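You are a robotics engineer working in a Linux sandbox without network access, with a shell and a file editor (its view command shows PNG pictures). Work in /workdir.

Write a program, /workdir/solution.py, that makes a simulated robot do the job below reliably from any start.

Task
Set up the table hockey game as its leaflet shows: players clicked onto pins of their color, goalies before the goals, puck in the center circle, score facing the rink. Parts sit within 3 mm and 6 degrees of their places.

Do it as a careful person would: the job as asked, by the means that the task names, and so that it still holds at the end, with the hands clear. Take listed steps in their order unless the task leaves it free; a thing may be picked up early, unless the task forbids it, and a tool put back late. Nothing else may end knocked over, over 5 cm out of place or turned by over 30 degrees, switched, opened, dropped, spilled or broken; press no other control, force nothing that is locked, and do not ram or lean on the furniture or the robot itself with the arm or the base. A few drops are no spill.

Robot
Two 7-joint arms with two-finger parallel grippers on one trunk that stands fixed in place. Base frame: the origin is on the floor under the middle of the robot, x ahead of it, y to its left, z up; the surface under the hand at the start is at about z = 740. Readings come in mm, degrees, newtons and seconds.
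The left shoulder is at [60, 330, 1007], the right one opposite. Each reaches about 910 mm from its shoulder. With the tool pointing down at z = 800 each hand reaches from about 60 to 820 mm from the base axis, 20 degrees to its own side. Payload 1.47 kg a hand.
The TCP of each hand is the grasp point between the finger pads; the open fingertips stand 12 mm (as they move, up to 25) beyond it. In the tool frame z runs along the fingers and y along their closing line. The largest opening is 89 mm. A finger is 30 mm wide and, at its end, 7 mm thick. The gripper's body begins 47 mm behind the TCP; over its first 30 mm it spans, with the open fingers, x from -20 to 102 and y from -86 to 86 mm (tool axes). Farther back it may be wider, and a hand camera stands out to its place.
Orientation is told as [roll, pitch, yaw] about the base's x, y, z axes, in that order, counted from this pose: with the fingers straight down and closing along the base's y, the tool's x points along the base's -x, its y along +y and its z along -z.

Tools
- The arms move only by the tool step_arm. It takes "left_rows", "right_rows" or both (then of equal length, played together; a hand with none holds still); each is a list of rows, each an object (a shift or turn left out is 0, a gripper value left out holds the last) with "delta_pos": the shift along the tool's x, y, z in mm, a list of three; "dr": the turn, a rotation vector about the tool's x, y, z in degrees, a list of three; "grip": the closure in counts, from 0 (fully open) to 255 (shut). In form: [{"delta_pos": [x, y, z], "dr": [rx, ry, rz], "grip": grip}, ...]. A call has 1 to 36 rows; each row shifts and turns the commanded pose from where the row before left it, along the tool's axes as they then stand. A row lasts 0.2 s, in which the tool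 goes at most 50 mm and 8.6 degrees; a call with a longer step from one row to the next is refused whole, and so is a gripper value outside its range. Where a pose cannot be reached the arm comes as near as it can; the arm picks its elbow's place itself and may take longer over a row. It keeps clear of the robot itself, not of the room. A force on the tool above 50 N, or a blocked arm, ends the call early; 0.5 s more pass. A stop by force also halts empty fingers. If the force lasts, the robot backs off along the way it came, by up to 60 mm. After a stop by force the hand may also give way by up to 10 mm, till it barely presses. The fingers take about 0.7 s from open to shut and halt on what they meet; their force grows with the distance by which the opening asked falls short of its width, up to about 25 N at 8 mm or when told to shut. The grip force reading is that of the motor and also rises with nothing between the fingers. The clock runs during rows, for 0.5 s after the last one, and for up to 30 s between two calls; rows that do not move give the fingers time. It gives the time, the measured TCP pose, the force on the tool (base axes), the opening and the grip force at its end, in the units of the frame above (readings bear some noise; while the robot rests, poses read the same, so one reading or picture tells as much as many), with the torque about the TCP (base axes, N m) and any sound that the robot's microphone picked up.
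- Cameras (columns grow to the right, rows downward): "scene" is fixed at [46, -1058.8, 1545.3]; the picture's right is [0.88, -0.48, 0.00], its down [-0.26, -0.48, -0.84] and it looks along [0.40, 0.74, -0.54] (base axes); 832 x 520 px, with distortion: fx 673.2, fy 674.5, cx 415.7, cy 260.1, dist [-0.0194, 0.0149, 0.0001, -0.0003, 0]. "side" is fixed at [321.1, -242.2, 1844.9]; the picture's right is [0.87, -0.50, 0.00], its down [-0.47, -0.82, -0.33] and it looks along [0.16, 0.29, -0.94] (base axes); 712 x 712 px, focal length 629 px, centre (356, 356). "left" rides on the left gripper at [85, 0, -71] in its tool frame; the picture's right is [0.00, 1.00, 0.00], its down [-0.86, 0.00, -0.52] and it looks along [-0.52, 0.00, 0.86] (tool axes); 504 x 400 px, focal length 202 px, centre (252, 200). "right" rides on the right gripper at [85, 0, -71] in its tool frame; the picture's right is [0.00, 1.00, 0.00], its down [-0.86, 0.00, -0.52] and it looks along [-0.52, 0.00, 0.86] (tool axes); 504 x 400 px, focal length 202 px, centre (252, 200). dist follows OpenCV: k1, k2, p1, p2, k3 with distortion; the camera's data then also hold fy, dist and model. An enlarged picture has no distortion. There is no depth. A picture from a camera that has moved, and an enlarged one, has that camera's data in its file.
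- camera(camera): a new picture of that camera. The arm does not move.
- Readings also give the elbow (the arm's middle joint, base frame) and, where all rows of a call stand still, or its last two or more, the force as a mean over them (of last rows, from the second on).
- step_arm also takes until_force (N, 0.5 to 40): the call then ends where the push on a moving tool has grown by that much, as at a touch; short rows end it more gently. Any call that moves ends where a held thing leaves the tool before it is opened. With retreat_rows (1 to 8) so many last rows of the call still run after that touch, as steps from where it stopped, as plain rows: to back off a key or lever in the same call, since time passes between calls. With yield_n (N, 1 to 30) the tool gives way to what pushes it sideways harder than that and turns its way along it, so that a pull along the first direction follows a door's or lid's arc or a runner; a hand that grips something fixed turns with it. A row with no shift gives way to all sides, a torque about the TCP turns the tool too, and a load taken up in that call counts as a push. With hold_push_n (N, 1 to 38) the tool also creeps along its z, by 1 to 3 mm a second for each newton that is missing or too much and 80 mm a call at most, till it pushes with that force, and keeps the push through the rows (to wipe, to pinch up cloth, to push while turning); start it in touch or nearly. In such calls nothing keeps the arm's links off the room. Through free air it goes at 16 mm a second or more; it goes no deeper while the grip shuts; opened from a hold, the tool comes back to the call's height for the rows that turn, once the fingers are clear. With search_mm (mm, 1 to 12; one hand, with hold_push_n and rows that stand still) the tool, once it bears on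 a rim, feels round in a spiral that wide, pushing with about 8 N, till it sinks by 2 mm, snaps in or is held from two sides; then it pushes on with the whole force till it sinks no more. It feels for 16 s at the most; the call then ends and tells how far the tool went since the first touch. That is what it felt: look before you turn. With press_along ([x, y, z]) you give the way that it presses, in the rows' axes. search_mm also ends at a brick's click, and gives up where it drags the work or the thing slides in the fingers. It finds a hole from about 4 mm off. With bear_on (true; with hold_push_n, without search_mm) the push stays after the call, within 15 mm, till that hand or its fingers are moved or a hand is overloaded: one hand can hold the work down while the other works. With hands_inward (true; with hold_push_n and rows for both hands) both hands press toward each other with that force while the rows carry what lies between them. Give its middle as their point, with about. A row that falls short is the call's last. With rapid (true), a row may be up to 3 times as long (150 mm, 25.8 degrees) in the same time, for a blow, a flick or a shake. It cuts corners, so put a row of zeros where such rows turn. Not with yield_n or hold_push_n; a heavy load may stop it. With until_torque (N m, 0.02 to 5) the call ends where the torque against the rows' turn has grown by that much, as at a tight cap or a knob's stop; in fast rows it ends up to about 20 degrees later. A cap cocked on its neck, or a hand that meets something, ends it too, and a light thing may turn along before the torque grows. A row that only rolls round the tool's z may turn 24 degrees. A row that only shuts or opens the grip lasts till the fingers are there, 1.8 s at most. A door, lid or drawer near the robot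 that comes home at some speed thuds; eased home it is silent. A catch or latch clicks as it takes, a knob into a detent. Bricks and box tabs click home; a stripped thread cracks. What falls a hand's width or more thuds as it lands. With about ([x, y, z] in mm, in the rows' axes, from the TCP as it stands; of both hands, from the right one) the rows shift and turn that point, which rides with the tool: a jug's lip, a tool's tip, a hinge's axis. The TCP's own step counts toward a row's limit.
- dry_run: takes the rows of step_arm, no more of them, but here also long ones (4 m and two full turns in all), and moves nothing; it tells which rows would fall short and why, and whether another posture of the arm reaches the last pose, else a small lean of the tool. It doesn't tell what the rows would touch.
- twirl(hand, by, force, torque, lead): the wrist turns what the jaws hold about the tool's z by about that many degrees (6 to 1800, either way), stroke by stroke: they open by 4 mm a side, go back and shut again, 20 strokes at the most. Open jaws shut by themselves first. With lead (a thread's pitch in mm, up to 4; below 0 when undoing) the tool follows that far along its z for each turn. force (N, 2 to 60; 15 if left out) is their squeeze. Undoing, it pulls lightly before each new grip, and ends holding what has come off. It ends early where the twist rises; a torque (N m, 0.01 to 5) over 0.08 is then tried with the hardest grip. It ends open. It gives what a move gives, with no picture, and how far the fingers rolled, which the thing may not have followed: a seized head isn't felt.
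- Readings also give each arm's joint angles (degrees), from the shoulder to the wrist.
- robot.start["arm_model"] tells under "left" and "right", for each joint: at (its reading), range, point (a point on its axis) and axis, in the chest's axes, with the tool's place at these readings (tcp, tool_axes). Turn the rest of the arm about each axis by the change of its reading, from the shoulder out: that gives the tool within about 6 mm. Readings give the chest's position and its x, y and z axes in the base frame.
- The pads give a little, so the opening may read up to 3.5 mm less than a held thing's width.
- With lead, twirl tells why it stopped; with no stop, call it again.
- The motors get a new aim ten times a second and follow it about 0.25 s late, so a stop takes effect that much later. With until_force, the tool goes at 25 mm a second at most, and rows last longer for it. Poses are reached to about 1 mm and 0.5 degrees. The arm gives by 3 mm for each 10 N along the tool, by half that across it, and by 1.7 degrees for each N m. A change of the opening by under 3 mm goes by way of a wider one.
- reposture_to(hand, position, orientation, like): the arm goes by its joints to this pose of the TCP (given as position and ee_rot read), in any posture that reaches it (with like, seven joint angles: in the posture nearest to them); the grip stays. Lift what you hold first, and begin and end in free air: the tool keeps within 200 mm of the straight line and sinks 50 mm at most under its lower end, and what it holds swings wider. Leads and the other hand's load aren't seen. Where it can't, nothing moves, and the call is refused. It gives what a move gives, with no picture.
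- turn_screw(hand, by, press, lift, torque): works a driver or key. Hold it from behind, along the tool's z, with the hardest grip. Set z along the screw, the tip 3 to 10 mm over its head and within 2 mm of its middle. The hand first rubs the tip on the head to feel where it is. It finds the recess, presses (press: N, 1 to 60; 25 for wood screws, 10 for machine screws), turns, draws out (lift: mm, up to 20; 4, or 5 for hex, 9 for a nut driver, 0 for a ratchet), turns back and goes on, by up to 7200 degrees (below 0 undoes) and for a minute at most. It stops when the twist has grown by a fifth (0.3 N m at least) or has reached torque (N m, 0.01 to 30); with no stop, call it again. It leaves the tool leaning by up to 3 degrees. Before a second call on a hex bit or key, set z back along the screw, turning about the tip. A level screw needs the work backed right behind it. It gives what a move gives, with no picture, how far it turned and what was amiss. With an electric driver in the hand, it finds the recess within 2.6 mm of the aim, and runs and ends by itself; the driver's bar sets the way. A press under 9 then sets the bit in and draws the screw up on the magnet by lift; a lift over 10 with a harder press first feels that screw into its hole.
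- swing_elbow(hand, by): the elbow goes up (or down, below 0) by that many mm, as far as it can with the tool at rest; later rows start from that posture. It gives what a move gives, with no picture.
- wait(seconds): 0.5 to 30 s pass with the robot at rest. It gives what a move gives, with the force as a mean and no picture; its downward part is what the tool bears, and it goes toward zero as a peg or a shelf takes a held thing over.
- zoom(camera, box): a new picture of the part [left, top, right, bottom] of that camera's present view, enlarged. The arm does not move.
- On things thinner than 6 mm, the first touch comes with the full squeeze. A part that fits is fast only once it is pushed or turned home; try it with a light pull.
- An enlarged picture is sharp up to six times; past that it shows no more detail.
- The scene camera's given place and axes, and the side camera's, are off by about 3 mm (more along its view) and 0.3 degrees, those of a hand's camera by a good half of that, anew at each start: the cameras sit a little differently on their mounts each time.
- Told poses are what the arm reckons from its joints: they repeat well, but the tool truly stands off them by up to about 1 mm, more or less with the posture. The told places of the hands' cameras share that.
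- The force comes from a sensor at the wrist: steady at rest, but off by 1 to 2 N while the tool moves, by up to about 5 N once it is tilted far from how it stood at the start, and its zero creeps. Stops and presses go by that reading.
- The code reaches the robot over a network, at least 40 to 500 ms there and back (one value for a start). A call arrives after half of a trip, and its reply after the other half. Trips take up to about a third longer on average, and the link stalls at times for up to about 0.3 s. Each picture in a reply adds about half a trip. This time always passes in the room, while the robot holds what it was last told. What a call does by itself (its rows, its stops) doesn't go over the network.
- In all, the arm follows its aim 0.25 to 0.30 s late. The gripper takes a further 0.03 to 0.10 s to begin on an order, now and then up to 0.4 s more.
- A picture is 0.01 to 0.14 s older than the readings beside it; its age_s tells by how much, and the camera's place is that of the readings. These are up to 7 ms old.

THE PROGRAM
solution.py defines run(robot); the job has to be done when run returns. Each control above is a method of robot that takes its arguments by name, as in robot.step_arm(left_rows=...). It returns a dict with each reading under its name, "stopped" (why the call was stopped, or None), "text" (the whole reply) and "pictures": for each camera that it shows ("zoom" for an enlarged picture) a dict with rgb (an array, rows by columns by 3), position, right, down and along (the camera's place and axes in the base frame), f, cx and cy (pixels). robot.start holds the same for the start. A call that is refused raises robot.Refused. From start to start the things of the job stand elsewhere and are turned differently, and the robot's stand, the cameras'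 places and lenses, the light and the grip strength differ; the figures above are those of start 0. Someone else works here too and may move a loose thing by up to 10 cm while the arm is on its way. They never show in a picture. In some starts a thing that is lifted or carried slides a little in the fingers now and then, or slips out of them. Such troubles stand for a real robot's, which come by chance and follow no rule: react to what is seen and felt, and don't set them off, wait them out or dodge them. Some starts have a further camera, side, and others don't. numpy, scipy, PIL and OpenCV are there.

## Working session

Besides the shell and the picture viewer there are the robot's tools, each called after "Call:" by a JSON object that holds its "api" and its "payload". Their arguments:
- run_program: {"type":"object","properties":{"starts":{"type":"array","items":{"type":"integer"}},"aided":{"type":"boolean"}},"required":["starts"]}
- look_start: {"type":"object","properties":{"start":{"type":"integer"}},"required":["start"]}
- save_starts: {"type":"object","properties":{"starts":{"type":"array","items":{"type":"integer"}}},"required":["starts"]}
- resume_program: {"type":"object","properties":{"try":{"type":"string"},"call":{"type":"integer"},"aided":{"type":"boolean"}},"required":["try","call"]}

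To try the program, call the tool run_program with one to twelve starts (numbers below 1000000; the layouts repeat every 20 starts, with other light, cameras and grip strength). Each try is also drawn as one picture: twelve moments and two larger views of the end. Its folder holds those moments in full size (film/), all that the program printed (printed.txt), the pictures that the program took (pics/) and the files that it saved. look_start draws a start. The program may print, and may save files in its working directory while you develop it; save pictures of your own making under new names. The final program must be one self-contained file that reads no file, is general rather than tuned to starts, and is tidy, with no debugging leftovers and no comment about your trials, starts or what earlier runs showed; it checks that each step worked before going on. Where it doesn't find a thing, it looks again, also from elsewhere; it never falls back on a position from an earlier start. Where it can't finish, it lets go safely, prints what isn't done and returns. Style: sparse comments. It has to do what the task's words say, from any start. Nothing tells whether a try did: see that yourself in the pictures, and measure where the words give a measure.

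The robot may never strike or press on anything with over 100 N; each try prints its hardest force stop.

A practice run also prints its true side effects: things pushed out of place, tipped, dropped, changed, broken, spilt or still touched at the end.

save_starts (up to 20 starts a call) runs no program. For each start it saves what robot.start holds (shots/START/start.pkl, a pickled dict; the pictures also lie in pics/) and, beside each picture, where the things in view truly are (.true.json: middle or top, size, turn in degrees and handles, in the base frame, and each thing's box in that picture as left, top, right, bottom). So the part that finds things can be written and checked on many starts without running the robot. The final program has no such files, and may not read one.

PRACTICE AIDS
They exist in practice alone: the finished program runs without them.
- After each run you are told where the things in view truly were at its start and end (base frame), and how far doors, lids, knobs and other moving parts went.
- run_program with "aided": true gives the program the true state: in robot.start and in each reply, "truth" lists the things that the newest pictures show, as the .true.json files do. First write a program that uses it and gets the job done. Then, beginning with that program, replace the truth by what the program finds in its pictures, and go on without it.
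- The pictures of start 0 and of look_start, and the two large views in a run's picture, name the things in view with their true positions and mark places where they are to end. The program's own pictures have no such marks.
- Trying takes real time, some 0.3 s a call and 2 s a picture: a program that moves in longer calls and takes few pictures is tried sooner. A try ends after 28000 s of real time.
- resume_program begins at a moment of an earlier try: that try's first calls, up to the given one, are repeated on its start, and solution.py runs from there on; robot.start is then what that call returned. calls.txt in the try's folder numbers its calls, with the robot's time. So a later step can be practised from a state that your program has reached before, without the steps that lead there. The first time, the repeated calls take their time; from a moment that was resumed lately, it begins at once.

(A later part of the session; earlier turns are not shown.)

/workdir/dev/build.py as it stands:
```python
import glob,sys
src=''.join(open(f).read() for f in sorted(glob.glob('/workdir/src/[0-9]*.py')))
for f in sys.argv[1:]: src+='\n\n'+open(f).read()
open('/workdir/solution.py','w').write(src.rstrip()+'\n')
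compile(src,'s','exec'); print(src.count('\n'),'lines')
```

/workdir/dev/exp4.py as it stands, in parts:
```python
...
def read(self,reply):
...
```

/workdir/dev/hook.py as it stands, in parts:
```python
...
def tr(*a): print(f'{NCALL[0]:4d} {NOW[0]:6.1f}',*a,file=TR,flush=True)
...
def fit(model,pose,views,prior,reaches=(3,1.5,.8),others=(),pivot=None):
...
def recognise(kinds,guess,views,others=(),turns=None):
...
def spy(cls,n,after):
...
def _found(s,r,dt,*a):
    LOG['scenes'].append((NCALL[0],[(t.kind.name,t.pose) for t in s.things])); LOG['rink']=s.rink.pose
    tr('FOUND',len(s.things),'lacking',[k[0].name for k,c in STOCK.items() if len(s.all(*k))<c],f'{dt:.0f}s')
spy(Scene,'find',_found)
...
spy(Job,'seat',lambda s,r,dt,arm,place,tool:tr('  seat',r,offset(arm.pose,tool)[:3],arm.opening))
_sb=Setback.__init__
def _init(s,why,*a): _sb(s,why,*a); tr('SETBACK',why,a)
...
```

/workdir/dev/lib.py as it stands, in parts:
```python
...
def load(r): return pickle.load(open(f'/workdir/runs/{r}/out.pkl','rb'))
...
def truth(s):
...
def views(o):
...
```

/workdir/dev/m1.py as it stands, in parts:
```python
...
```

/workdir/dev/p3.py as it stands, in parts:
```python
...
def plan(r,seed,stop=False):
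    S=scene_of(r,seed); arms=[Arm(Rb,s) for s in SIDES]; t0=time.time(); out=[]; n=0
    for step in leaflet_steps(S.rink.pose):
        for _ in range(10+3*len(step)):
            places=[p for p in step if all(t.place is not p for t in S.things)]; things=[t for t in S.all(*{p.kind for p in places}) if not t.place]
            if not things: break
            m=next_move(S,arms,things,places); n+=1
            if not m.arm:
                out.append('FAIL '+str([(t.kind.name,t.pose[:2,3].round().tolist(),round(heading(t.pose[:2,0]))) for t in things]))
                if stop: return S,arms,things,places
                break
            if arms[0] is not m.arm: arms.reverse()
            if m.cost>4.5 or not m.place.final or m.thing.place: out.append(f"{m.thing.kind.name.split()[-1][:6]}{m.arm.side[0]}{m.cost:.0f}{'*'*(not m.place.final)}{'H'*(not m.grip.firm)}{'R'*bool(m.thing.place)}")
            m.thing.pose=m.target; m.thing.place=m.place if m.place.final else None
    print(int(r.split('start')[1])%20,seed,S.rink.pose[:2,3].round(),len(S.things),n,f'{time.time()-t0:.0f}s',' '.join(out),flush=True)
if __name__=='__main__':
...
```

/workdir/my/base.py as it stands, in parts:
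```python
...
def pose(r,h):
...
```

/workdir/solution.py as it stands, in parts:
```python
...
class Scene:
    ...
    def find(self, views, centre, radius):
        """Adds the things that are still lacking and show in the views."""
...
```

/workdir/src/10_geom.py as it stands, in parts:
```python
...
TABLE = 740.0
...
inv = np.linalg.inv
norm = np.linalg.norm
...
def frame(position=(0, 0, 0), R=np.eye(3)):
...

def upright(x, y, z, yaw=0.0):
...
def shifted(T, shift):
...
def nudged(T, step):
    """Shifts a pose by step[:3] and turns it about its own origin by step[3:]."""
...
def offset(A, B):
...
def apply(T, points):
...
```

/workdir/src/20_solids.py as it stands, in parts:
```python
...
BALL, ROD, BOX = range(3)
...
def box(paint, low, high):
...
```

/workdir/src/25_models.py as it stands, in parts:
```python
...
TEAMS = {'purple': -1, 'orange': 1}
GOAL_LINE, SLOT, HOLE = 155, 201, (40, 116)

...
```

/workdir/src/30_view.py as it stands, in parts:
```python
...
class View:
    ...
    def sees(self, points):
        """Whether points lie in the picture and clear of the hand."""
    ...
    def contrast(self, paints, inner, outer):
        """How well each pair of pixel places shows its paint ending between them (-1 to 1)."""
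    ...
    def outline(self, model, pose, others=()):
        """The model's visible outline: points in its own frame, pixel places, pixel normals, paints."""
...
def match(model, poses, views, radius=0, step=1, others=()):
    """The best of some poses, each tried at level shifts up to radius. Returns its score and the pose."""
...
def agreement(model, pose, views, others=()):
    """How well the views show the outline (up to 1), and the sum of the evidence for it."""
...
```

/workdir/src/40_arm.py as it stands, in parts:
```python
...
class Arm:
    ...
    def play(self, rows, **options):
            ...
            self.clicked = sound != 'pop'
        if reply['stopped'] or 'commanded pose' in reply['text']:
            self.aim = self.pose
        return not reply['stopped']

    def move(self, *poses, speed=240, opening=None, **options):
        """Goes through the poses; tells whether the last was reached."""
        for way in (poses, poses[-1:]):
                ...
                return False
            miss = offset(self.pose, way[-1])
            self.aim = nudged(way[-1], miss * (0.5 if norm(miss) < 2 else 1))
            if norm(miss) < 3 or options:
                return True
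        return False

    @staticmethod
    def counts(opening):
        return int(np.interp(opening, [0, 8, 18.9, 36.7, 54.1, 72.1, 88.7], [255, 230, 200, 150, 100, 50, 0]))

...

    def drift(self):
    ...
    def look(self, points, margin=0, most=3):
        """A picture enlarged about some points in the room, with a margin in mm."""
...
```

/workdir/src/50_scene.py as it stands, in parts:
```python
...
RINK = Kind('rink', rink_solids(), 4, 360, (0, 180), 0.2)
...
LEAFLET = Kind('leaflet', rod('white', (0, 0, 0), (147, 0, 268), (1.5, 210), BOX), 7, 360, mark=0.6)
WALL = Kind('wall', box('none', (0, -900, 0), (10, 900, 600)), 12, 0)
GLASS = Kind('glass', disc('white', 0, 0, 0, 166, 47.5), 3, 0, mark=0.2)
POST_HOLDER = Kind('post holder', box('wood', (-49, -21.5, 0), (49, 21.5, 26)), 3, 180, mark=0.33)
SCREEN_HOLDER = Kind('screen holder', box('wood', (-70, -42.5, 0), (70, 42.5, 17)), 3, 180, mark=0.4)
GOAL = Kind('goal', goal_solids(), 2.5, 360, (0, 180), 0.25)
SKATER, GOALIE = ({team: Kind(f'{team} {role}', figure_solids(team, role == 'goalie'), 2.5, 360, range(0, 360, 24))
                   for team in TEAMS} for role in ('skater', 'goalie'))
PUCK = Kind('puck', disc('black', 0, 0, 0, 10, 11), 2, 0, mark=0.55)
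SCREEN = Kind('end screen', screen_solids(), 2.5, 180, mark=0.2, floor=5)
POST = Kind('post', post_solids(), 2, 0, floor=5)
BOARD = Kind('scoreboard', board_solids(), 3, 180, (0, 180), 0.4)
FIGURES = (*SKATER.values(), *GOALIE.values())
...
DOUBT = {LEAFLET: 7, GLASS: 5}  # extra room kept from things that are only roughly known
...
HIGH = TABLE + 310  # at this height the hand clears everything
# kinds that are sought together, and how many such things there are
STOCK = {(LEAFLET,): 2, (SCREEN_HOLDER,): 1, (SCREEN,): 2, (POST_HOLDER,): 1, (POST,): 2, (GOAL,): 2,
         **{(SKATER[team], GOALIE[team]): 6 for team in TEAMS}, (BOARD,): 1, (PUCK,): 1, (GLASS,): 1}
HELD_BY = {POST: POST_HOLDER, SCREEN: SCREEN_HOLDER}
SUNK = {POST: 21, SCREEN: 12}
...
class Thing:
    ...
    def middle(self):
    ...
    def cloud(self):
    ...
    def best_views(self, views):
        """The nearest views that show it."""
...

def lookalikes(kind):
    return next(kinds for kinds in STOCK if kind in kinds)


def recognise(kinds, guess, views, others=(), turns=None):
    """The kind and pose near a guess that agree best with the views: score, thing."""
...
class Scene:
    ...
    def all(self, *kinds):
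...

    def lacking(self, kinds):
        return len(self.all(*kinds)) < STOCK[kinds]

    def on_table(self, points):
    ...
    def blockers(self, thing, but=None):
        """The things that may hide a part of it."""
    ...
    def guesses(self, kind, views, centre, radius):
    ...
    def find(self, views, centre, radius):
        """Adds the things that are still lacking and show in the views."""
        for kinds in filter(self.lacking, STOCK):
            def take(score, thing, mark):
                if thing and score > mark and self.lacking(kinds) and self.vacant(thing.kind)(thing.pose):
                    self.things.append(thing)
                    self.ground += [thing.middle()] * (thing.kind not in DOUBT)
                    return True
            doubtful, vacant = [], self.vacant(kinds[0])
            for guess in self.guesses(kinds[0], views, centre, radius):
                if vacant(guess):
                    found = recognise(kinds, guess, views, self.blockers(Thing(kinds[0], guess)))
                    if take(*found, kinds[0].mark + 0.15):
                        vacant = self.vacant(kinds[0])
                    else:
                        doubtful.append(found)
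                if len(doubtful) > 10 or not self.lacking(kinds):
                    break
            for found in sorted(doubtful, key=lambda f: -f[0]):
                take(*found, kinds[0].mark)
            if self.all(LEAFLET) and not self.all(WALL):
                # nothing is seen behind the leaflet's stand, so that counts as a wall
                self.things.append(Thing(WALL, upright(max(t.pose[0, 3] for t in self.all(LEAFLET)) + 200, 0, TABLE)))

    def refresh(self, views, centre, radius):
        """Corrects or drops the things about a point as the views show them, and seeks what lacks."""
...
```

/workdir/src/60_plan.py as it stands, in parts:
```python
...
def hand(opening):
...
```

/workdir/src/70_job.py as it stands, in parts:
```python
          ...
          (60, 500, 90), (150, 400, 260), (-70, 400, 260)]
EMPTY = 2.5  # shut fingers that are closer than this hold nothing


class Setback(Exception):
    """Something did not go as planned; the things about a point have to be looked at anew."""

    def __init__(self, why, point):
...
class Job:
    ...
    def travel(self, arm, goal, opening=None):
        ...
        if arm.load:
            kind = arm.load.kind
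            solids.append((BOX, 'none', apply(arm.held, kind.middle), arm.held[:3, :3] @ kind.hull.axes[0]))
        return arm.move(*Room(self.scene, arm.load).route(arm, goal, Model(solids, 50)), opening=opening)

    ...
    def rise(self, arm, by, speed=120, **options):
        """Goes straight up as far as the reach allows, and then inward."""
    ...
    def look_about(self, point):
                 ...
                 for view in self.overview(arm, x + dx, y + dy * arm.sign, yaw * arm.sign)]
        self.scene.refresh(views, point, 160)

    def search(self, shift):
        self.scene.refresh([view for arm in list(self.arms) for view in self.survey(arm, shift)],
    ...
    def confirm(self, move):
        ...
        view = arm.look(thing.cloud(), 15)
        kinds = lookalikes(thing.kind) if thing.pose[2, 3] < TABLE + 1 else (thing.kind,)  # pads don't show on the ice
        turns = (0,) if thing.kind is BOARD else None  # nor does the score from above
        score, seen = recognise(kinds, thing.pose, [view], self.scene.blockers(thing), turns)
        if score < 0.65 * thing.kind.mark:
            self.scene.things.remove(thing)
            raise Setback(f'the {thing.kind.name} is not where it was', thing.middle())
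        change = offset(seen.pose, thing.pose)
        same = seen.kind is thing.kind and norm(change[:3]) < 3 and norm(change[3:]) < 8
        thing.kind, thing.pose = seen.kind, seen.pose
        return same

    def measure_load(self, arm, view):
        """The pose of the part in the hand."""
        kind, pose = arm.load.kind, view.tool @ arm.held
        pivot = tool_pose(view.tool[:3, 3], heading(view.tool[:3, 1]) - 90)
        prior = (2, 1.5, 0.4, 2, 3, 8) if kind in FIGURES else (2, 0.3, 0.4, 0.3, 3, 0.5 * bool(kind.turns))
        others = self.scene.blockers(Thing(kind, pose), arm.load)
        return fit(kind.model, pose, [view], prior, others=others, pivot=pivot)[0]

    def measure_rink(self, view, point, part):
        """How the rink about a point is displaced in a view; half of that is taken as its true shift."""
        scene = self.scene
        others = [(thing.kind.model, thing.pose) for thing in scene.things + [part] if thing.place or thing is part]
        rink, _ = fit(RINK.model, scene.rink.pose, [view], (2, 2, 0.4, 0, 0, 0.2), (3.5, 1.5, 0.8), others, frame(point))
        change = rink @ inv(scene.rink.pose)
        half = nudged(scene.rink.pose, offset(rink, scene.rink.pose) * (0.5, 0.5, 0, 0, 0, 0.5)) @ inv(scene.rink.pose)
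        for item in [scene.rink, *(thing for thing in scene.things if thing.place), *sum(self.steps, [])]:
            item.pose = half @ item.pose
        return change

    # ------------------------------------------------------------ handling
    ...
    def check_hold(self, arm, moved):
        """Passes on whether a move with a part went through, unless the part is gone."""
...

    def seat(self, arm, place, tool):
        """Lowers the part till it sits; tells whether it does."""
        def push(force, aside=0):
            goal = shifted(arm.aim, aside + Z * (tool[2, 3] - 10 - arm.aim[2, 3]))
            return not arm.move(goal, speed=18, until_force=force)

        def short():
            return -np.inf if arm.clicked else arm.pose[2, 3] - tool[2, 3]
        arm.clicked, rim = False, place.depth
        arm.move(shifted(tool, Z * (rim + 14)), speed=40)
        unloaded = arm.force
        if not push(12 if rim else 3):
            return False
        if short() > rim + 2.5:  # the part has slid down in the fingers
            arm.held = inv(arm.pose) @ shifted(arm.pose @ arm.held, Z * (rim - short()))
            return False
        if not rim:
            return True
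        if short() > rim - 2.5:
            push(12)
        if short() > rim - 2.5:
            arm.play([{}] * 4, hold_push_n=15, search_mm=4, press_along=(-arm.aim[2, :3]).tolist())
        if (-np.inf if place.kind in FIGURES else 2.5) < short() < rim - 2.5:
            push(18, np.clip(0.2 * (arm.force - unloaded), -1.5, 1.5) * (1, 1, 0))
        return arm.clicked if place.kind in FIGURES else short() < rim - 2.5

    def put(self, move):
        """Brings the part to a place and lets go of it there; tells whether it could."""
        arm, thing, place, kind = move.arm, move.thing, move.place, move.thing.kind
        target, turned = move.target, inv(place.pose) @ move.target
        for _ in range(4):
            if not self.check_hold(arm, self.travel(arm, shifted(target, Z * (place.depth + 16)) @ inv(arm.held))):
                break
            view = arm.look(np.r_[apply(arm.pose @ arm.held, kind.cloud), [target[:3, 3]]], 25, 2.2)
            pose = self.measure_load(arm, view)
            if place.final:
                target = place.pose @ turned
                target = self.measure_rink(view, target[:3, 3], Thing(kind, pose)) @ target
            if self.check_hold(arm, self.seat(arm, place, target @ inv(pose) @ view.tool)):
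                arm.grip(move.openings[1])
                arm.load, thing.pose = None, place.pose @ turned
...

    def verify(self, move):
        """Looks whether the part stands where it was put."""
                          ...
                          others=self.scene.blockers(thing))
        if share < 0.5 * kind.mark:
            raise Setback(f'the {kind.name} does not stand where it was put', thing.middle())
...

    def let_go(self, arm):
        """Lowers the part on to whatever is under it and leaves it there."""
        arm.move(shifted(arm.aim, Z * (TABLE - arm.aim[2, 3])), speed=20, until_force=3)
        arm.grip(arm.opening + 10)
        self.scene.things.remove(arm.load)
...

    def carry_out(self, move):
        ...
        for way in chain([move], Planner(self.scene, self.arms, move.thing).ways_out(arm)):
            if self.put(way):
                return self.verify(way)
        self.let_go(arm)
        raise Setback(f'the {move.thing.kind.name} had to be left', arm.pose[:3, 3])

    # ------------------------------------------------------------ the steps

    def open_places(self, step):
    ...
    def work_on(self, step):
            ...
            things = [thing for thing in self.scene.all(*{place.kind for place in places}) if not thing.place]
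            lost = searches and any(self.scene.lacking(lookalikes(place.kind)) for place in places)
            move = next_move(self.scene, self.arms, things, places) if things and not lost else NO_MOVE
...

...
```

```bash
cd /workdir; cat > dev/m3.py <<'E'
exec(open('/workdir/dev/lib.py').read())
K={k.name:k for k in (RINK,LEAFLET,WALL,GLASS,POST_HOLDER,SCREEN_HOLDER,GOAL,PUCK,SCREEN,POST,BOARD,*FIGURES)}
def ev(kind,pose,vs,others):
    p,share=fit(kind.model,pose,vs,(3,3,.1,0,0,10),np.array([1.5,.7,.35])*kind.cell,others)
    return agreement(kind.model,p,vs,others)[1],p
def pads(kind,pose,vs,others):
    tot=n=0
    for v in vs:
        p,uv,nr,sc,pa=v.outline(kind.model,pose,others); out=nr*np.maximum(sc,1.2)[:,None]
        k=(pa=='white')&(abs(p[:,0])>9.6)&(p[:,2]>30)&(p[:,2]<42)
        tot+=v.contrast(pa[k],(uv-out)[k],(uv+out)[k]).sum(); n+=k.sum()
    return tot/max(n,1),n
for r in sys.argv[1:]:
    o=load(r); V=views(o); call,L=o['scenes'][0]; S=Scene(L[0][1]); S.things+=[Thing(K[k],p) for k,p in L[1:]]
    sv=[v for v,d in zip(V,o['views']) if d['call']<=call and 'overview' in d['by']]
    T=[t for t in truth(int(r.split('start')[1])) if 'goalie' in t['name']]
    for team in TEAMS:
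        line=[]
        for t in S.all(SKATER[team],GOALIE[team]):
            g=any(norm(np.array(x['centre'][:2])-t.pose[:2,3])<12 for x in T); vs=t.best_views(sv); B=S.blockers(t)
            (a,pg),(b,_)=ev(GOALIE[team],t.pose,vs,B),ev(SKATER[team],t.pose,vs,B); s=f"{'G' if g else ''}{'g' if t.kind is GOALIE[team] else ''}{a-b:.0f}({pads(GOALIE[team],pg,vs,B)[0]:.1f})"
            f=[f for f in o['fits'] if f[0]=='confirm' and team in f[1] and norm((f[3]-t.pose)[:2,3])<3]
            if f:
                vs=[V[f[0][2]]]; (a,pg),(b,_)=ev(GOALIE[team],f[0][4],vs,B),ev(SKATER[team],f[0][4],vs,B); s+=f'/{a-b:.0f}({pads(GOALIE[team],pg,vs,B)[0]:.1f})'
            line.append((not g,s))
        print(r[4:],team[0],' '.join(s for _,s in sorted(line)),flush=True)
E
export OMP_NUM_THREADS=1 OPENBLAS_NUM_THREADS=1; time (ls runs | grep -E "^(020|022)" | xargs -P 2 -n 2 python3 dev/m3.py | sort)
```

```text
start0 o Gg17(0.9)/12(1.0) -10(-0.3)/-8(0.1) -14(-0.0)/-7(0.1) -18(-0.1)/-7(0.0) -18(-0.2)/-8(0.1) -19(-0.2)/-6(0.0)
start0 p Gg10(0.6)/6(0.7) -16(-0.2)/-10(-0.2) -18(-0.1)/-6(-0.2) -18(-0.2)/-7(0.1) -22(-0.1)/-9(-0.0) -25(-0.1)/-10(-0.2)
start10 o Gg20(0.7)/7(0.5) -13(-0.1)/-7(-0.3) -15(-0.2)/-5(-0.3) -16(-0.1)/-6(-0.2) -18(-0.2)/-7(-0.2) -21(-0.2)/-6(0.0)
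start10 p Gg11(0.7)/4(0.1) -10(-0.0)/-8(0.1) -11(-0.1)/-8(-0.0) -12(-0.2)/-9(-0.1) -17(-0.1)/-8(0.0) -19(-0.1)/-9(-0.2)
start2 o Gg12(0.8)/4(0.7) -15(-0.1)/-7(0.1) -15(-0.1)/-8(0.0) -16(-0.0)/-10(-0.2) -19(-0.3)/-7(0.1) -19(-0.3)/-8(0.1)
start2 p Gg11(0.7)/4(0.1) -14(-0.1)/-6(0.3) -19(-0.2)/-7(0.1) -19(-0.4)/-9(-0.2) -22(-0.2)/-9(0.1) -28(-0.2)/-11(-0.2)
start25 o Gg17(0.9)/5(1.0) -11(-0.2)/-7(-0.2) -12(-0.2)/-7(-0.0) -12(0.0)/-7(0.1) -16(-0.1)/-8(-0.2) -16(-0.2)/-9(-0.1)
start25 p Gg16(1.0)/5(1.0) -13(-0.1)/-9(-0.0) -14(0.0)/-8(0.1) -15(0.0)/-9(-0.0) -19(-0.2)/-7(0.2) -9(-0.0)/-8(-0.2)
start27 o Gg18(1.0)/8(0.7) -15(-0.3)/-6(-0.3) -19(-0.0)/0(0.1) -20(-0.2)/-8(-0.3) -23(-0.3)/-5(-0.2) -24(-0.1)/-8(0.0)
start27 p Gg13(0.2)/3(0.6) -10(-0.2)/-7(-0.1) -11(0.0)/-6(0.2) -13(-0.2)/-7(0.1) -15(-0.2)/-6(-0.1) -16(-0.0)/-9(-0.3)
start3 o Gg20(1.0)/8(0.7) -15(-0.1)/-8(-0.3) -16(-0.3)/-8(0.2) -18(-0.0)/-6(-0.2) -20(-0.1)/-7(-0.0) -22(-0.2)/-8(-0.2)
start3 p Gg17(0.9)/5(1.0) -13(-0.1)/-8(0.1) -13(-0.2)/-7(0.1) -15(-0.1)/-10(-0.2) -16(-0.3)/-8(-0.1) -8(-0.1)/-8(0.0)
start31 o Gg21(0.9)/7(0.7) -12(-0.4)/-6(0.0) -15(-0.2)/-6(-0.3) -15(-0.3)/-7(-0.3) -16(-0.1)/-7(-0.3) -24(-0.2)/-8(-0.0)
start31 p Gg5(0.6)/1(0.4) -13(-0.1)/-7(-0.2) -19(-0.0)/-7(-0.1) -20(-0.0)/-8(-0.1) -22(-0.2)/-8(-0.2) -7(-0.0)/-7(0.1)
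start32 o Gg21(0.9)/8(0.4) -17(-0.2)/-8(0.1) -19(-0.1)/-7(0.2) -21(-0.1)/-8(0.0) -21(-0.3)/-6(-0.3) -22(-0.2)/-6(-0.1)
start32 p Gg4(0.2)/3(0.2) -10(-0.2)/-8(0.0) -16(-0.1)/-7(0.1) -19(-0.1)/-8(0.0) -19(0.0)/-8(0.1) -9(-0.0)/-8(0.1)
start37 o Gg17(1.0)/-1(0.1) -12(-0.2)/-8(0.1) -14(-0.2)/-6(-0.2) -14(0.1)/-6(0.0) -7(-0.0)/-7(0.1) -8(0.2)/-8(0.1)
start37 p Gg10(0.3)/2(0.7) -10(-0.1)/-8(-0.2) -15(-0.2)/-5(0.1) -15(-0.2)/-7(0.1) -17(-0.1)/-7(0.1) -23(-0.1)/-10(-0.2)
start38 o Gg14(0.8) -10(-0.2) -15(-0.2) -16(-0.2) -19(-0.2) -20(-0.0)
start38 p Gg13(0.4)/-0(-0.1) -13(-0.0)/-8(-0.1) -13(-0.1)/-7(0.3) -14(-0.1)/-7(0.1) -16(-0.1)/-8(-0.1) -22(-0.0)/-8(0.2)
start39 o Gg19(0.9)/6(0.4) -14(0.0)/-9(-0.3) -16(-0.3)/-6(-0.3) -17(-0.2)/-6(-0.3) -25(-0.3)/-7(-0.2) -9(-0.4)/-6(0.2)
start39 p Gg10(0.8)/5(0.9) -12(-0.1)/-8(-0.3) -15(-0.0)/-8(0.1) -19(-0.1)/-8(0.0) -19(0.0)/-9(-0.2) -21(-0.2)/-7(0.0)
start4 o Gg17(0.7)/6(0.4) -10(-0.1)/-7(-0.3) -10(-0.2)/-5(0.2) -13(-0.0)/-6(-0.2) -13(-0.1)/-5(-0.2) -17(-0.2)/-5(-0.3)
start4 p Gg14(0.7)/2(0.4) -14(-0.1)/-7(-0.2) -14(-0.1)/-7(0.1) -15(-0.1)/-9(-0.1) -15(-0.2)/-7(-0.4) -18(-0.1)/-4(-0.5)
start48 o Gg12(0.5)/8(0.6) -15(-0.2)/-8(0.1) -18(-0.2)/-8(-0.3) -21(-0.2)/-9(-0.3) -21(-0.3)/-8(-0.3) -9(0.0)/-8(-0.3)
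start48 p Gg11(0.8)/5(0.4) -13(-0.1)/-8(-0.1) -14(-0.0)/-8(-0.2) -14(0.0)/-7(0.1) -15(-0.1)/-7(0.0) -21(-0.1)/-9(-0.4)
start54 o Gg12(0.5)/8(0.8) -14(-0.2)/-5(0.1) -15(-0.1)/-7(-0.3) -16(-0.3)/-7(0.1) -16(0.1)/-7(0.0) -19(-0.2)/-5(-0.0)
start54 p Gg14(0.7)/5(1.0) -13(-0.0)/-8(0.1) -15(-0.1)/-8(-0.2) -15(-0.2)/-9(-0.2) -17(-0.1)/-8(-0.1) -30(-0.2)/-8(-0.1)
start56 o Gg15(0.9)/1(-0.2) -11(-0.2)/-6(0.1) -14(-0.2)/-6(-0.3) -15(-0.4)/-7(-0.3) -16(-0.2)/-5(-0.2) -8(-0.1)/-6(0.0)
start56 p Gg11(0.6)/5(1.0) -13(-0.1)/-8(-0.1) -13(-0.2)/-9(-0.2) -16(-0.1)/-8(0.0) -21(-0.0)/-9(-0.2) -23(-0.2)/-7(0.1)
start6 o Gg19(0.9)/7(0.4) -15(-0.1)/-7(0.0) -17(-0.3)/-8(0.1) -20(-0.1)/-7(0.1) -20(-0.1)/-8(0.1) -22(-0.2)/-5(-0.2)
start6 p Gg6(0.7)/2(0.7) -11(-0.1)/-9(-0.2) -17(-0.1)/-8(0.1) -22(-0.0)/-8(0.1) -22(-0.1)/-10(-0.2) -25(-0.1)/-8(-0.0)
real	0m24.119s
user	0m45.468s
sys	0m1.664s
```

```bash
cd /workdir; python3 - <<'E'
import glob,re,collections
C=collections.defaultdict(list)
for f in sorted(glob.glob('runs/020*/trace.txt')+glob.glob('runs/022*/trace.txt')):
    k=None
    for l in open(f):
        if ' MOVE ' in l: k=re.search(r'MOVE (.*) (left|right) cost',l); k=k and k[1].split()[-1]; ev=''
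        elif 'search_mm' in l: m=re.search(r'touch: (\[.*?\])',l); ev+='S'+(m[1].replace(' ','') if m else '')
        elif 'until_force\': 12' in l: ev+='p'
        elif 'until_force\': 18' in l: ev+='P'
        elif '  seat ' in l: C[k].append(ev+('' if 'True' in l else 'X')); ev=''
for k,v in C.items():
    print(k,len(v),collections.Counter(re.sub(r'\[.*?\]','',x) for x in v).most_common(), [re.search(r'\[.*?\]',x)[0] for x in v if '[' in x][:14] if k!='skater' else '')
E
```

```text
goal 36 [('p', 26), ('', 2), ('pS', 2), ('ppSX', 2), ('pX', 2), ('ppS', 1), ('pp', 1)] ['[-0.2,0.2,-8.7]', '[-3.5,-2.8,-1.6]', '[-0.1,-7.4,2.0]', '[-8.9,-4.7,-0.8]', '[0.1,0.4,-3.1]']
skater 169 [('p', 105), ('pS', 21), ('pp', 15), ('ppS', 13), ('pPX', 4), ('pSPPX', 3), ('', 3), ('pP', 2), ('pX', 2), ('pPPPX', 1)] 
goalie 35 [('p', 18), ('pp', 6), ('pS', 5), ('', 3), ('ppS', 3)] ['[-0.8,0.1,-0.7]', '[-0.1,1.0,-7.8]', '[-1.0,-0.4,-7.6]', '[-2.8,-0.3,-7.8]', '[-1.8,-0.2,-8.1]', '[-0.5,0.2,-0.5]', '[-0.9,0.1,-7.6]', '[-0.5,-0.2,-0.7]']
puck 16 [('', 16)] []
screen 48 [('p', 21), ('X', 13), ('pS', 5), ('pSPPX', 2), ('pp', 2), ('', 1), ('pPPPX', 1), ('pP', 1), ('ppSP', 1), ('ppS', 1)] ['[-4.2,-3.9,-1.3]', '[-1.8,3.2,-0.2]', '[-4.4,0.7,-0.9]', '[-1.9,-0.3,-14.1]', '[-0.3,2.1,-0.6]', '[5.9,-0.8,-5.0]', '[-3.6,-2.1,-14.7]', '[-4.1,1.9,-5.3]', '[-3.2,-1.6,-15.0]']
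post 28 [('p', 23), ('', 5)] []
scoreboard 28 [('p', 10), ('X', 7), ('', 6), ('pX', 4), ('pP', 1)] []
```

```bash
cd /workdir; python3 - <<'E'
def sub(p,*pairs):
    s=open(p).read()
    for a,b in zip(pairs[::2],pairs[1::2]):
        assert s.count(a)==1,(p,a,s.count(a)); s=s.replace(a,b)
    open(p,'w').write(s)
sub('src/25_models.py','155, 201, (40, 116)','155, 201.4, (40, 116)')
sub('src/40_arm.py',"""            miss = offset(self.pose, way[-1])
            self.aim = nudged(way[-1], miss * (0.5 if norm(miss) < 2 else 1))
            if norm(miss) < 3 or options:
                return True
        return False
""","""            miss = offset(self.pose, way[-1]) * ('until_force' not in options)
            self.aim = nudged(way[-1], miss * (0.5 if norm(miss) < 2 else 1))
            if norm(miss) < 3:
                return True
        return False

    def press(self, lowest, force, speed=18, aside=0):
        \"\"\"Goes down, at most to that height, till the push has grown by the force; gives the height reached.\"\"\"
        if self.move(shifted(self.aim, aside + Z * (lowest - self.aim[2, 3])), speed=speed, until_force=force):
            self.move(shifted(self.aim, Z * (self.pose - self.aim)[2, 3]), speed=40)
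        return self.pose[2, 3]
""")
sub('src/50_scene.py',"""# kinds that are sought together, and how many such things there are
STOCK = {(LEAFLET,): 2, (SCREEN_HOLDER,): 1, (SCREEN,): 2, (POST_HOLDER,): 1, (POST,): 2, (GOAL,): 2,
         **{(SKATER[team], GOALIE[team]): 6 for team in TEAMS}, (BOARD,): 1, (PUCK,): 1, (GLASS,): 1}
""","""STOCK = {LEAFLET: 2, SCREEN_HOLDER: 1, SCREEN: 2, POST_HOLDER: 1, POST: 2, GOAL: 2,
         **dict.fromkeys(SKATER.values(), 5), **dict.fromkeys(GOALIE.values(), 1), BOARD: 1, PUCK: 1, GLASS: 1}
LOOKALIKES = {SKATER[team]: (GOALIE[team],) for team in TEAMS}
""","""def lookalikes(kind):
    return next(kinds for kinds in STOCK if kind in kinds)


""","","""    def lacking(self, kinds):
        return len(self.all(*kinds)) < STOCK[kinds]
""","""    def lacking(self, *kinds):
        return [kind for kind in kinds if len(self.all(kind)) < STOCK[kind]]
""","""        for kinds in filter(self.lacking, STOCK):
            def take(score, thing, mark):
                if thing and score > mark and self.lacking(kinds) and self.vacant(thing.kind)(thing.pose):
                    self.things.append(thing)
                    self.ground += [thing.middle()] * (thing.kind not in DOUBT)
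                    return True
            doubtful, vacant = [], self.vacant(kinds[0])
            for guess in self.guesses(kinds[0], views, centre, radius):
                if vacant(guess):
                    found = recognise(kinds, guess, views, self.blockers(Thing(kinds[0], guess)))
                    if take(*found, kinds[0].mark + 0.15):
                        vacant = self.vacant(kinds[0])
                    else:
                        doubtful.append(found)
                if len(doubtful) > 10 or not self.lacking(kinds):
                    break
            for found in sorted(doubtful, key=lambda f: -f[0]):
                take(*found, kinds[0].mark)
""","""        def take(score, thing, mark):
            if thing and score > mark and self.lacking(thing.kind) and self.vacant(thing.kind)(thing.pose):
                self.things.append(thing)
                self.ground += [thing.middle()] * (thing.kind not in DOUBT)
                return True
        for kind in filter(self.lacking, STOCK):
            kinds, doubtful, vacant = (kind, *LOOKALIKES.get(kind, ())), [], self.vacant(kind)
            for guess in self.guesses(kind, views, centre, radius):
                if vacant(guess):
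                    found = recognise(self.lacking(*kinds), guess, views, self.blockers(Thing(kind, guess)))
                    if take(*found, kind.mark + 0.15):
                        vacant = self.vacant(kind)
                    else:
                        doubtful.append(found)
                if len(doubtful) > 10 or not self.lacking(*kinds):
                    break
            for found in sorted(doubtful, key=lambda f: -f[0]):
                take(*found, kind.mark)
""")
s=open('src/70_job.py').read()
a=s.index("    def seat(self"); b=s.index("    def verify(self")
s=s[:a]+'''    def seat(self, arm, place, tool):
        """Lowers the part till it sits; tells whether it does."""
        def push(force, aside=0):
            height = arm.press(tool[2, 3] - 16, force, aside=aside)
            return 0 if arm.clicked else height - tool[2, 3]
        arm.clicked, rim = False, place.depth
        arm.move(shifted(tool, Z * (rim + HOVER)), speed=40)
        unloaded = arm.force
        short = push(12 if rim else 3)
        if short > rim + 2.5:  # the part has slid down in the fingers
            arm.held = inv(arm.pose) @ shifted(arm.pose @ arm.held, Z * (rim - short))
            return False
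        if not rim:
            return short > -8
        if short > rim - 2.5:
            short = push(12)
        if short > rim - 2.5:
            arm.play([{}] * 4, hold_push_n=15, search_mm=4, press_along=(-arm.aim[2, :3]).tolist())
            short = arm.pose[2, 3] - tool[2, 3]
        if place.kind not in FIGURES:
            return -8 < (push(18) if 2.5 < short < rim - 2.5 else short) < rim - 2.5
        if not arm.clicked and short < rim - 2.5:
            push(18, np.clip(0.2 * (arm.force - unloaded), -1.5, 1.5) * (1, 1, 0))
        if not arm.clicked and short < rim - 2.5:
            stir = [{'delta_pos': (0.8 * np.array(step) @ arm.aim[:3, :3]).tolist()} for step in STIR]
            arm.play(stir, hold_push_n=14, press_along=(-arm.aim[2, :3]).tolist())
        return arm.clicked

    def level(self, arm, target, depth):
        """Presses a screen on to the rim beside its slot, which sets it level in the fingers at a known height."""
        rim = target @ frame((0, 5, depth))
        arm.move(shifted(rim, Z * HOVER) @ inv(arm.held), speed=40)
        arm.press((rim @ inv(arm.held))[2, 3] - 16, 7, 12)
        x, y = inv(arm.held)[:2, 3]
        grip = apply(inv(rim), arm.pose[:3, 3])
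        arm.held = inv(arm.pose) @ rim @ frame((grip[0] - x, grip[1] - y, 0))
        return arm.move(shifted(rim, Z * HOVER) @ inv(arm.held), shifted(target, Z * (depth + HOVER)) @ inv(arm.held),
                        speed=60)

    def slot_in(self, arm, place, tool):
        """Feels for a screen's slot with light touches, as a push on one end would turn it in the fingers."""
        bottom, rim = tool[2, 3], tool[2, 3] + place.depth
        for spot in SLOT_TRIES:
            arm.move(shifted(tool, place.pose[:3, :2] @ spot + Z * (place.depth + 4)), speed=20, until_force=3)
            last, height = rim, arm.press(bottom - 6, 2.5, 5)
            while bottom + 2 < height < last - 3:
                last, height = height, arm.press(bottom - 6, 3, 5)
            if height < bottom + 2:
                return height > bottom - 5
            if height > rim + 2.5:
                break
            arm.move(shifted(arm.aim, Z * (rim + 4 - height)), speed=20)
        return False

    def put(self, move):
        """Brings the part to a place and lets go of it there; tells whether it could."""
        arm, thing, place, kind = move.arm, move.thing, move.place, move.thing.kind
        target, turned = move.target, inv(place.pose) @ move.target
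        for _ in range(4):
            if not self.check_hold(arm, self.travel(arm, shifted(target, Z * (place.depth + HOVER)) @ inv(arm.held))):
                break
            if kind is SCREEN:
                self.check_hold(arm, self.level(arm, target, place.depth))
            view = arm.look(np.r_[apply(arm.pose @ arm.held, kind.cloud), [target[:3, 3]]], 25, 2.2)
            pose, share = self.measure_load(arm, view)
            if place.final:
                if share < 0.15:
                    break
                target = place.pose @ turned
                target = self.measure_rink(view, target[:3, 3], Thing(kind, pose)) @ target
            lower = self.slot_in if kind is SCREEN else self.seat
            if self.check_hold(arm, lower(arm, place, target @ inv(pose) @ view.tool)):
                arm.grip(move.openings[1])
                arm.load, thing.pose = None, place.pose @ turned
                self.rise(arm, 70)
                return True
            arm.move(shifted(arm.aim, Z * (place.depth + 10)), speed=60)
        arm.failures.append(target @ inv(arm.held))
        return False

'''+s[b:]
open('src/70_job.py','w').write(s)
sub('src/70_job.py',"""EMPTY = 2.5  # shut fingers that are closer than this hold nothing
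""","""EMPTY = 2.5  # shut fingers that are closer than this hold nothing
SAG = 20  # room kept under a carried part, which may slide down in the fingers
HOVER = SAG + 6
STIR = [X, Y - X, -X - Y, X - Y, X + Y, -X]
SLOT_TRIES = sorted(product(1.1 * np.arange(-2, 3), (0, 1.2, -1.2)), key=lambda s: math.hypot(s[0], 1.3 * s[1]))
""","""            kind = arm.load.kind
            solids.append((BOX, 'none', apply(arm.held, kind.middle), arm.held[:3, :3] @ kind.hull.axes[0]))
""","""            cloud = arm.load.kind.cloud
            (shape, paint, centre, axes), = box('none', cloud.min(0) - Z * SAG, cloud.max(0))
            solids.append((shape, paint, apply(arm.held, centre), arm.held[:3, :3] @ axes))
""","""        kinds = lookalikes(thing.kind) if thing.pose[2, 3] < TABLE + 1 else (thing.kind,)  # pads don't show on the ice
        turns = (0,) if thing.kind is BOARD else None  # nor does the score from above
        score, seen = recognise(kinds, thing.pose, [view], self.scene.blockers(thing), turns)
""","""        turns = (0,) if thing.kind is BOARD else None  # the score does not show from above
        score, seen = recognise((thing.kind,), thing.pose, [view], self.scene.blockers(thing), turns)
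""","""        change = offset(seen.pose, thing.pose)
        same = seen.kind is thing.kind and norm(change[:3]) < 3 and norm(change[3:]) < 8
        thing.kind, thing.pose = seen.kind, seen.pose
        return same
""","""        change, thing.pose = offset(seen.pose, thing.pose), seen.pose
        return norm(change[:3]) < 3 and norm(change[3:]) < 8
""",'''        """The pose of the part in the hand."""''','''        """The pose of the part in the hand, and the share of its outline that shows there."""''',
"""        prior = (2, 1.5, 0.4, 2, 3, 8) if kind in FIGURES else (2, 0.3, 0.4, 0.3, 3, 0.5 * bool(kind.turns))
""","""        prior = ((2, 1.5, 0.4, 2, 3, 8) if kind in FIGURES else (2, 0.2, 0.1, 0.1, 0.1, 0.2) if kind is SCREEN
                 else (2, 0.3, 0.4, 0.3, 3, 0.5 * bool(kind.turns)))
""","others=others, pivot=pivot)[0]","others=others, pivot=pivot)",
"if share < 0.5 * kind.mark:","if share < 0.25:",
"""        arm.move(shifted(arm.aim, Z * (TABLE - arm.aim[2, 3])), speed=20, until_force=3)
""","""        arm.press(TABLE, 3)
""","any(self.scene.lacking(lookalikes(place.kind)) for place in places)","self.scene.lacking(*(place.kind for place in places))")
sub('dev/hook.py',"[k[0].name for k,c in STOCK.items() if len(s.all(*k))<c]","[k.name for k in s.lacking(*STOCK)]",
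"_sb=Setback","spy(Job,'slot_in',lambda s,r,dt,arm,place,tool:tr('  seat',r,offset(arm.pose,tool)[:3],arm.opening))\nspy(Job,'level',lambda s,r,dt,arm,*a:tr('  level',r,inv(arm.held)[:3,3]))\n_sb=Setback")
E
grep -n "hull\|lookalikes" src/*.py
```

```text
src/50_scene.py:13:        self.middle, self.hull = (low + high) / 2, Model(box('none', low, high), 50)
src/60_plan.py:168:            return held_up and self.room.clearance(kind.hull, pose) > 6
```

```bash
cd /workdir; cat > dev/ed.py <<'E'
def sub(p,*pairs):
    p='/workdir/'+p; s=open(p).read()
    for a,b in zip(pairs[::2],pairs[1::2]):
        assert s.count(a)==1,(p,a,s.count(a)); s=s.replace(a,b)
    open(p,'w').write(s)
def between(p,a,b,new):
    p='/workdir/'+p; s=open(p).read(); i=s.index(a); j=s.index(b,i) if b else len(s); open(p,'w').write(s[:i]+new+s[j:])
E
python3 - <<'E'
exec(open('dev/ed.py').read())
between('src/70_job.py',"    def level(self","    def slot_in(",'''    def level(self, arm, target, depth):
        """Presses a screen on to the rim beside its slot, which sets it level in the fingers at a known height."""
        tool = target @ frame((0, 5, depth)) @ inv(arm.held)
        arm.move(shifted(tool, Z * HOVER), speed=40)
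        arm.note_slide(arm.press(tool[2, 3] - 16, 7, 12) - tool[2, 3])
        return arm.move(shifted(arm.aim, Z * 8), shifted(target, Z * (depth + 16)) @ inv(arm.held), speed=60)

''')
sub('src/70_job.py',"""        if short > rim + 2.5:  # the part has slid down in the fingers
            arm.held = inv(arm.pose) @ shifted(arm.pose @ arm.held, Z * (rim - short))
""","""        if short > rim + 2.5:
            arm.note_slide(short - rim)
""")
sub('src/40_arm.py',"""        if reply['stopped'] or 'commanded pose' in reply['text']:
""","""        if reply['stopped'] or 'hold_push_n' in options or 'commanded pose' in reply['text']:
""","""    @staticmethod
    def counts(""",'''    def note_slide(self, by):
        """The part has been felt to hang that much lower in the fingers."""
        self.held = inv(self.pose) @ shifted(self.pose @ self.held, -Z * by)

    @staticmethod
    def counts(''')
E
cat > dev/m4.py <<'E'
exec(open('/workdir/dev/lib.py').read())
K={k.name:k for k in (RINK,LEAFLET,WALL,GLASS,POST_HOLDER,SCREEN_HOLDER,GOAL,PUCK,SCREEN,POST,BOARD,*FIGURES)}
for r in sys.argv[1:]:
    o=load(r); V=views(o); R=o['scenes'][0][1][0][1]
    idx=[i for i,d in enumerate(o['views']) if 'look_about' in d['by']]
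    for k in range(0,len(idx),6):
        vs=[V[i] for i in idx[k:k+6]]; out=[]
        for d in ((0,0,0,0,0,0),(8,-9,0,0,0,1),(-12,5,0,0,0,-2)):
            t0=time.time(); p,sh=fit(RINK.model,nudged(R,np.array(d,float)),vs,(9,9,.1,0,0,3),(16,8,4,2,1)); out.append(f'{offset(p,R)[[0,1,5]].round(1)} {sh:.2f}')
        print(r,o['views'][idx[k]]['call'],(vs[0].tool-R)[:2,3].round(),f'{np.mean([v.sees(apply(R,RINK.cloud)) for v in vs],0).clip(0,1/6).mean()*6:.2f}',*out,f'{time.time()-t0:.1f}s')
E
export OMP_NUM_THREADS=1 OPENBLAS_NUM_THREADS=1; python3 dev/m4.py 022_start27 022_start48 022_start31 022_start54 020_start0 020_start3
```

```text
022_start27 408 [-51. -98.] 0.60 [-2.1  2.   0. ] 0.36 [-2.1  2.   0. ] 0.36 [-2.1  2.   0. ] 0.36 0.5s
022_start27 418 [-52.  82.] 0.62 [-1.9  2.1 -0. ] 0.17 [-1.8 -8.3 -0. ] 0.11 [-1.9  2.1 -0. ] 0.17 0.5s
022_start27 470 [ -64. -179.] 0.50 [5.5 0.7 2.3] 0.06 [  6.4 -23.    2.5] 0.38 [-17.5   7.2  -1.5] 0.03 0.4s
022_start48 86 [-42. 336.] 0.30 [0.3 1.  0.2] 0.71 [0.3 1.  0.2] 0.71 [0.3 1.  0.2] 0.71 0.3s
022_start48 369 [  79. -275.] 0.37 [-0.  -1.1 -0.1] 0.22 [ 0.5 -1.4 -0.3] 0.20 [-10.3  -1.   -0. ] 0.20 0.3s
022_start48 406 [-51. -97.] 0.60 [-0.4 -0.7  0.1] 0.25 [-0.3 -0.8  0.1] 0.25 [-0.4 -0.8  0.1] 0.25 0.3s
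022_start48 416 [-51.  79.] 0.63 [-0.6  0.1  0.1] 0.21 [-0.6  0.1  0.1] 0.21 [-0.6  0.1  0.1] 0.21 0.3s
022_start48 439 [ -51. -100.] 0.60 [-0.6 -0.3  0.1] 0.27 [-0.6 -0.3  0.1] 0.27 [-0.6 -0.3  0.1] 0.28 0.3s
022_start48 449 [-50.  80.] 0.63 [-0.5  0.   0.1] 0.20 [-0.5  0.   0.1] 0.20 [-0.5  0.   0.1] 0.20 0.3s
022_start31 358 [ 12. 348.] 0.27 [-0.8 -0.2  0. ] 0.25 [-0.9 -0.3 -0. ] 0.25 [-0.7 -0.2  0.1] 0.25 0.2s
022_start31 446 [-51. 100.] 0.60 [-0.9 -0.5 -0.1] 0.31 [-0.9 -0.5 -0.1] 0.31 [-0.9 -0.5 -0.1] 0.31 0.3s
022_start31 458 [ -51. -100.] 0.60 [-1.6 -0.7  0.1] 0.21 [-1.6 -0.7  0.1] 0.21 [-1.6 -0.7  0.1] 0.21 0.3s
022_start54 480 [ -50. -101.] 0.60 [ 0.1 -1.4 -0.1] 0.26 [ 0.1 -1.4 -0.1] 0.26 [-0.1  7.3 -4.8] 0.05 0.3s
022_start54 490 [-49.  78.] 0.63 [-0.4 -1.7 -0.2] 0.19 [-0.4 -1.7 -0.2] 0.19 [-0.4 -1.7 -0.2] 0.19 0.3s
```

```bash
cd /workdir; python3 - <<'E'
exec(open('dev/ed.py').read())
sub('src/70_job.py',"""        self.scene.refresh(views, point, 160)

""",'''        self.follow_rink(views)
        self.scene.refresh(views, point, 160)

    def follow_rink(self, views):
        """Finds out whether the rink has been pushed aside."""
        old = self.scene.rink.pose
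        _, guess = match(RINK.model, [old @ upright(0, 0, 0, yaw) for yaw in (0, -3, 3)], views, 28, 4)
        near, far = (fit(RINK.model, T, views, (4, 4, 0.1, 0, 0, 2), (6, 3, 1)) for T in (old, guess))
        pose, share = far if far[1] > near[1] + 0.05 else near
        if share > 0.15 and norm(offset(pose, old)) > 4:
            self.shift_rink(pose)

    def shift_rink(self, pose):
        change = pose @ inv(self.scene.rink.pose)
        for item in [self.scene.rink, *(thing for thing in self.scene.things if thing.place), *sum(self.steps, [])]:
            item.pose = change @ item.pose

''',"""        scene = self.scene
        others = [(thing.kind.model, thing.pose) for thing in scene.things + [part] if thing.place or thing is part]
        rink, _ = fit(RINK.model, scene.rink.pose, [view], (2, 2, 0.4, 0, 0, 0.2), (3.5, 1.5, 0.8), others, frame(point))
        change = rink @ inv(scene.rink.pose)
        half = nudged(scene.rink.pose, offset(rink, scene.rink.pose) * (0.5, 0.5, 0, 0, 0, 0.5)) @ inv(scene.rink.pose)
        for item in [scene.rink, *(thing for thing in scene.things if thing.place), *sum(self.steps, [])]:
            item.pose = half @ item.pose
        return change
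""","""        old = self.scene.rink.pose
        others = [(t.kind.model, t.pose) for t in self.scene.things + [part] if t.place or t is part]
        seen, _ = fit(RINK.model, old, [view], (2, 2, 0.4, 0, 0, 0.2), (3.5, 1.5, 0.8), others, frame(point))
        self.shift_rink(nudged(old, offset(seen, old) * (0.5, 0.5, 0, 0, 0, 0.5)))
        return seen @ inv(old)
""","""            if self.put(way):
                return self.verify(way)
        self.let_go(arm)
""","""            if self.put(way):
                self.verify(way)
                if way is move:
                    return
                raise Setback(f'the {move.thing.kind.name} did not go into its place', move.target[:3, 3])
        self.let_go(arm)
""")
sub('dev/hook.py',"_sb=Setback","""_fr=Job.follow_rink
def follow_rink(s,v):
    o=s.scene.rink.pose; _fr(s,v)
    if s.scene.rink.pose is not o: tr('SETBACK RINK MOVED',offset(s.scene.rink.pose,o))
Job.follow_rink=follow_rink
_sb=Setback""")
E
cat > dev/m4.py <<'E'
exec(open('/workdir/dev/lib.py').read())
for r in sys.argv[1:]:
    o=load(r); V=views(o); R=o['scenes'][0][1][0][1]
    idx=[i for i,d in enumerate(o['views']) if 'look_about' in d['by']]
    for k in range(0,len(idx),6):
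        vs=[V[i] for i in idx[k:k+6]]; out=[]
        for d in ((0,0,0,0,0,0),(8,-9,0,0,0,1),(-12,5,0,0,0,-2),(3,20,0,0,0,3)):
            t0=time.time(); J=Job.__new__(Job); J.steps=[]; J.scene=Scene(nudged(R,np.array(d,float))); J.follow_rink(vs); out.append(f'{offset(J.scene.rink.pose,R)[[0,1,5]].round(1)}')
        print(r,o['views'][idx[k]]['call'],*out,f'{time.time()-t0:.1f}s')
E
export OMP_NUM_THREADS=1 OPENBLAS_NUM_THREADS=1; python3 dev/m4.py 022_start27 022_start48 022_start31 022_start54 022_start25 022_start39 022_start32 022_start56; python3 dev/m1.py 2>&1 | tail -3
```

```text
022_start27 408 [0. 0. 0.] [-2.1  2.   0. ] [-2.1  2.   0. ] [-2.1  2.   0. ] 0.8s
022_start27 418 [0. 0. 0.] [-1.9  2.2 -0. ] [-1.9  2.3  0. ] [-1.9  2.2 -0. ] 0.8s
022_start27 470 [  6.4 -23.    2.5] [  6.4 -23.    2.5] [  6.4 -23.    2.5] [ 3. 20.  3.] 0.7s
022_start48 86 [0. 0. 0.] [0.3 1.  0.2] [0.  1.  0.1] [0.3 1.  0.2] 0.4s
022_start48 369 [0. 0. 0.] [ 8. -9.  1.] [-0.2 -0.5 -0. ] [-0.2 -1.  -0. ] 0.4s
022_start48 406 [0. 0. 0.] [ 8. -9.  1.] [-12.   5.  -2.] [ 3. 20.  3.] 0.6s
022_start48 416 [0. 0. 0.] [-0.5  0.1  0.1] [-0.6  0.1  0.1] [-0.6  0.1  0.1] 0.6s
022_start48 439 [0. 0. 0.] [ 8. -9.  1.] [-12.   5.  -2.] [ 3. 20.  3.] 0.6s
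022_start48 449 [0. 0. 0.] [-0.5  0.   0.1] [-0.5  0.   0.1] [-0.5  0.   0.1] 0.6s
022_start31 358 [0. 0. 0.] [-0.7 -0.2  0.1] [-3.4  1.1 -0.7] [-0.7 -0.1  0.1] 0.4s
022_start31 446 [0. 0. 0.] [-0.9 -0.5 -0.1] [-0.9 -0.5 -0.1] [-0.9 -0.5 -0.1] 0.6s
022_start31 458 [0. 0. 0.] [-1.6 -0.7  0.1] [-1.6 -0.7  0.1] [-1.6 -0.7  0.1] 0.6s
022_start54 480 [0. 0. 0.] [ 0.1 -1.4 -0.1] [ 0.1 -1.4 -0.1] [ 0.1 -1.4 -0.1] 0.6s
022_start54 490 [0. 0. 0.] [-0.4 -1.7 -0.2] [-0.4 -1.7 -0.2] [-0.4 -1.7 -0.2] 0.6s
022_start25 372 [0. 0. 0.] [ 8. -9.  1.] [-12.   5.  -2.] [ 3. 20.  3.] 0.6s
022_start25 382 [0. 0. 0.] [-0.8 -0.3 -0.3] [-12.   5.  -2.] [ 3. 20.  3.] 0.6s
022_start39 416 [-4.8  0.5  0.7] [-4.9  0.5  0.7] [-4.9  0.5  0.7] [ 3. 20.  3.] 0.6s
022_start39 426 [-4.2 -1.5  0.8] [-4.2 -1.5  0.8] [-4.2 -1.6  0.8] [-4.3 -1.5  0.8] 0.6s
022_start32 102 [0. 0. 0.] [0.9 0.7 0.1] [0.9 0.7 0.1] [0.9 0.7 0.1] 0.3s
022_start32 463 [0. 0. 0.] [ 0.9 -0.3  0. ] [ 0.9 -0.3  0. ] [ 0.9 -0.3  0. ] 0.6s
022_start32 473 [0. 0. 0.] [ 1.5 -1.2  0. ] [ 1.5 -1.2  0. ] [ 1.5 -1.2  0. ] 0.6s
022_start56 378 [0. 0. 0.] [0.9 0.2 0.1] [0.9 0.2 0.1] [1.  0.2 0.1] 0.6s
022_start56 388 [0. 0. 0.] [ 1.9 -1.1  0.1] [ 1.9 -1.   0.1] [ 1.9 -1.1  0.1] 0.6s
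    o=load(sys.argv[1]); del o['truth']; o['views']=[d for d in o['views'] if 'overview' in d['by']][:36]; V=views(o)
           ~~~~~~~~^^^
IndexError: list index out of range
```

```bash
cd /workdir; cat > dev/m5.py <<'E'
exec(open('/workdir/dev/lib.py').read())
for r in sys.argv[1:]:
    o=load(r); del o['truth']; call,L=o['scenes'][0]; o['views']=[d for d in o['views'] if d['call']<=call and 'overview' in d['by']]; V=views(o)
    S=Scene(L[0][1]); t0=time.time(); S.find(V,L[0][1][:3,3],510)
    bad=[(t.kind.name,t.pose[:2,3].round()) for t in S.things if not any(k==t.kind.name and norm(offset(p,t.pose))<4 for k,p in L)]
    print(r,len(S.things),bad,[k.name for k in S.lacking(*STOCK)],f'{time.time()-t0:.0f}s',flush=True)
E
export OMP_NUM_THREADS=1 OPENBLAS_NUM_THREADS=1; echo 022_start38 022_start31 020_start4 022_start37 | xargs -P 2 -n 2 python3 dev/m5.py; python3 dev/build.py dev/hook.py; python3 -m pyflakes solution.py 2>&1 | head
```

```text
022_start38 27 [] [] 38s
020_start4 27 [] [] 42s
022_start31 27 [] [] 41s
022_start37 27 [] [] 42s
1547 lines
python3.13: No module named pyflakes
```

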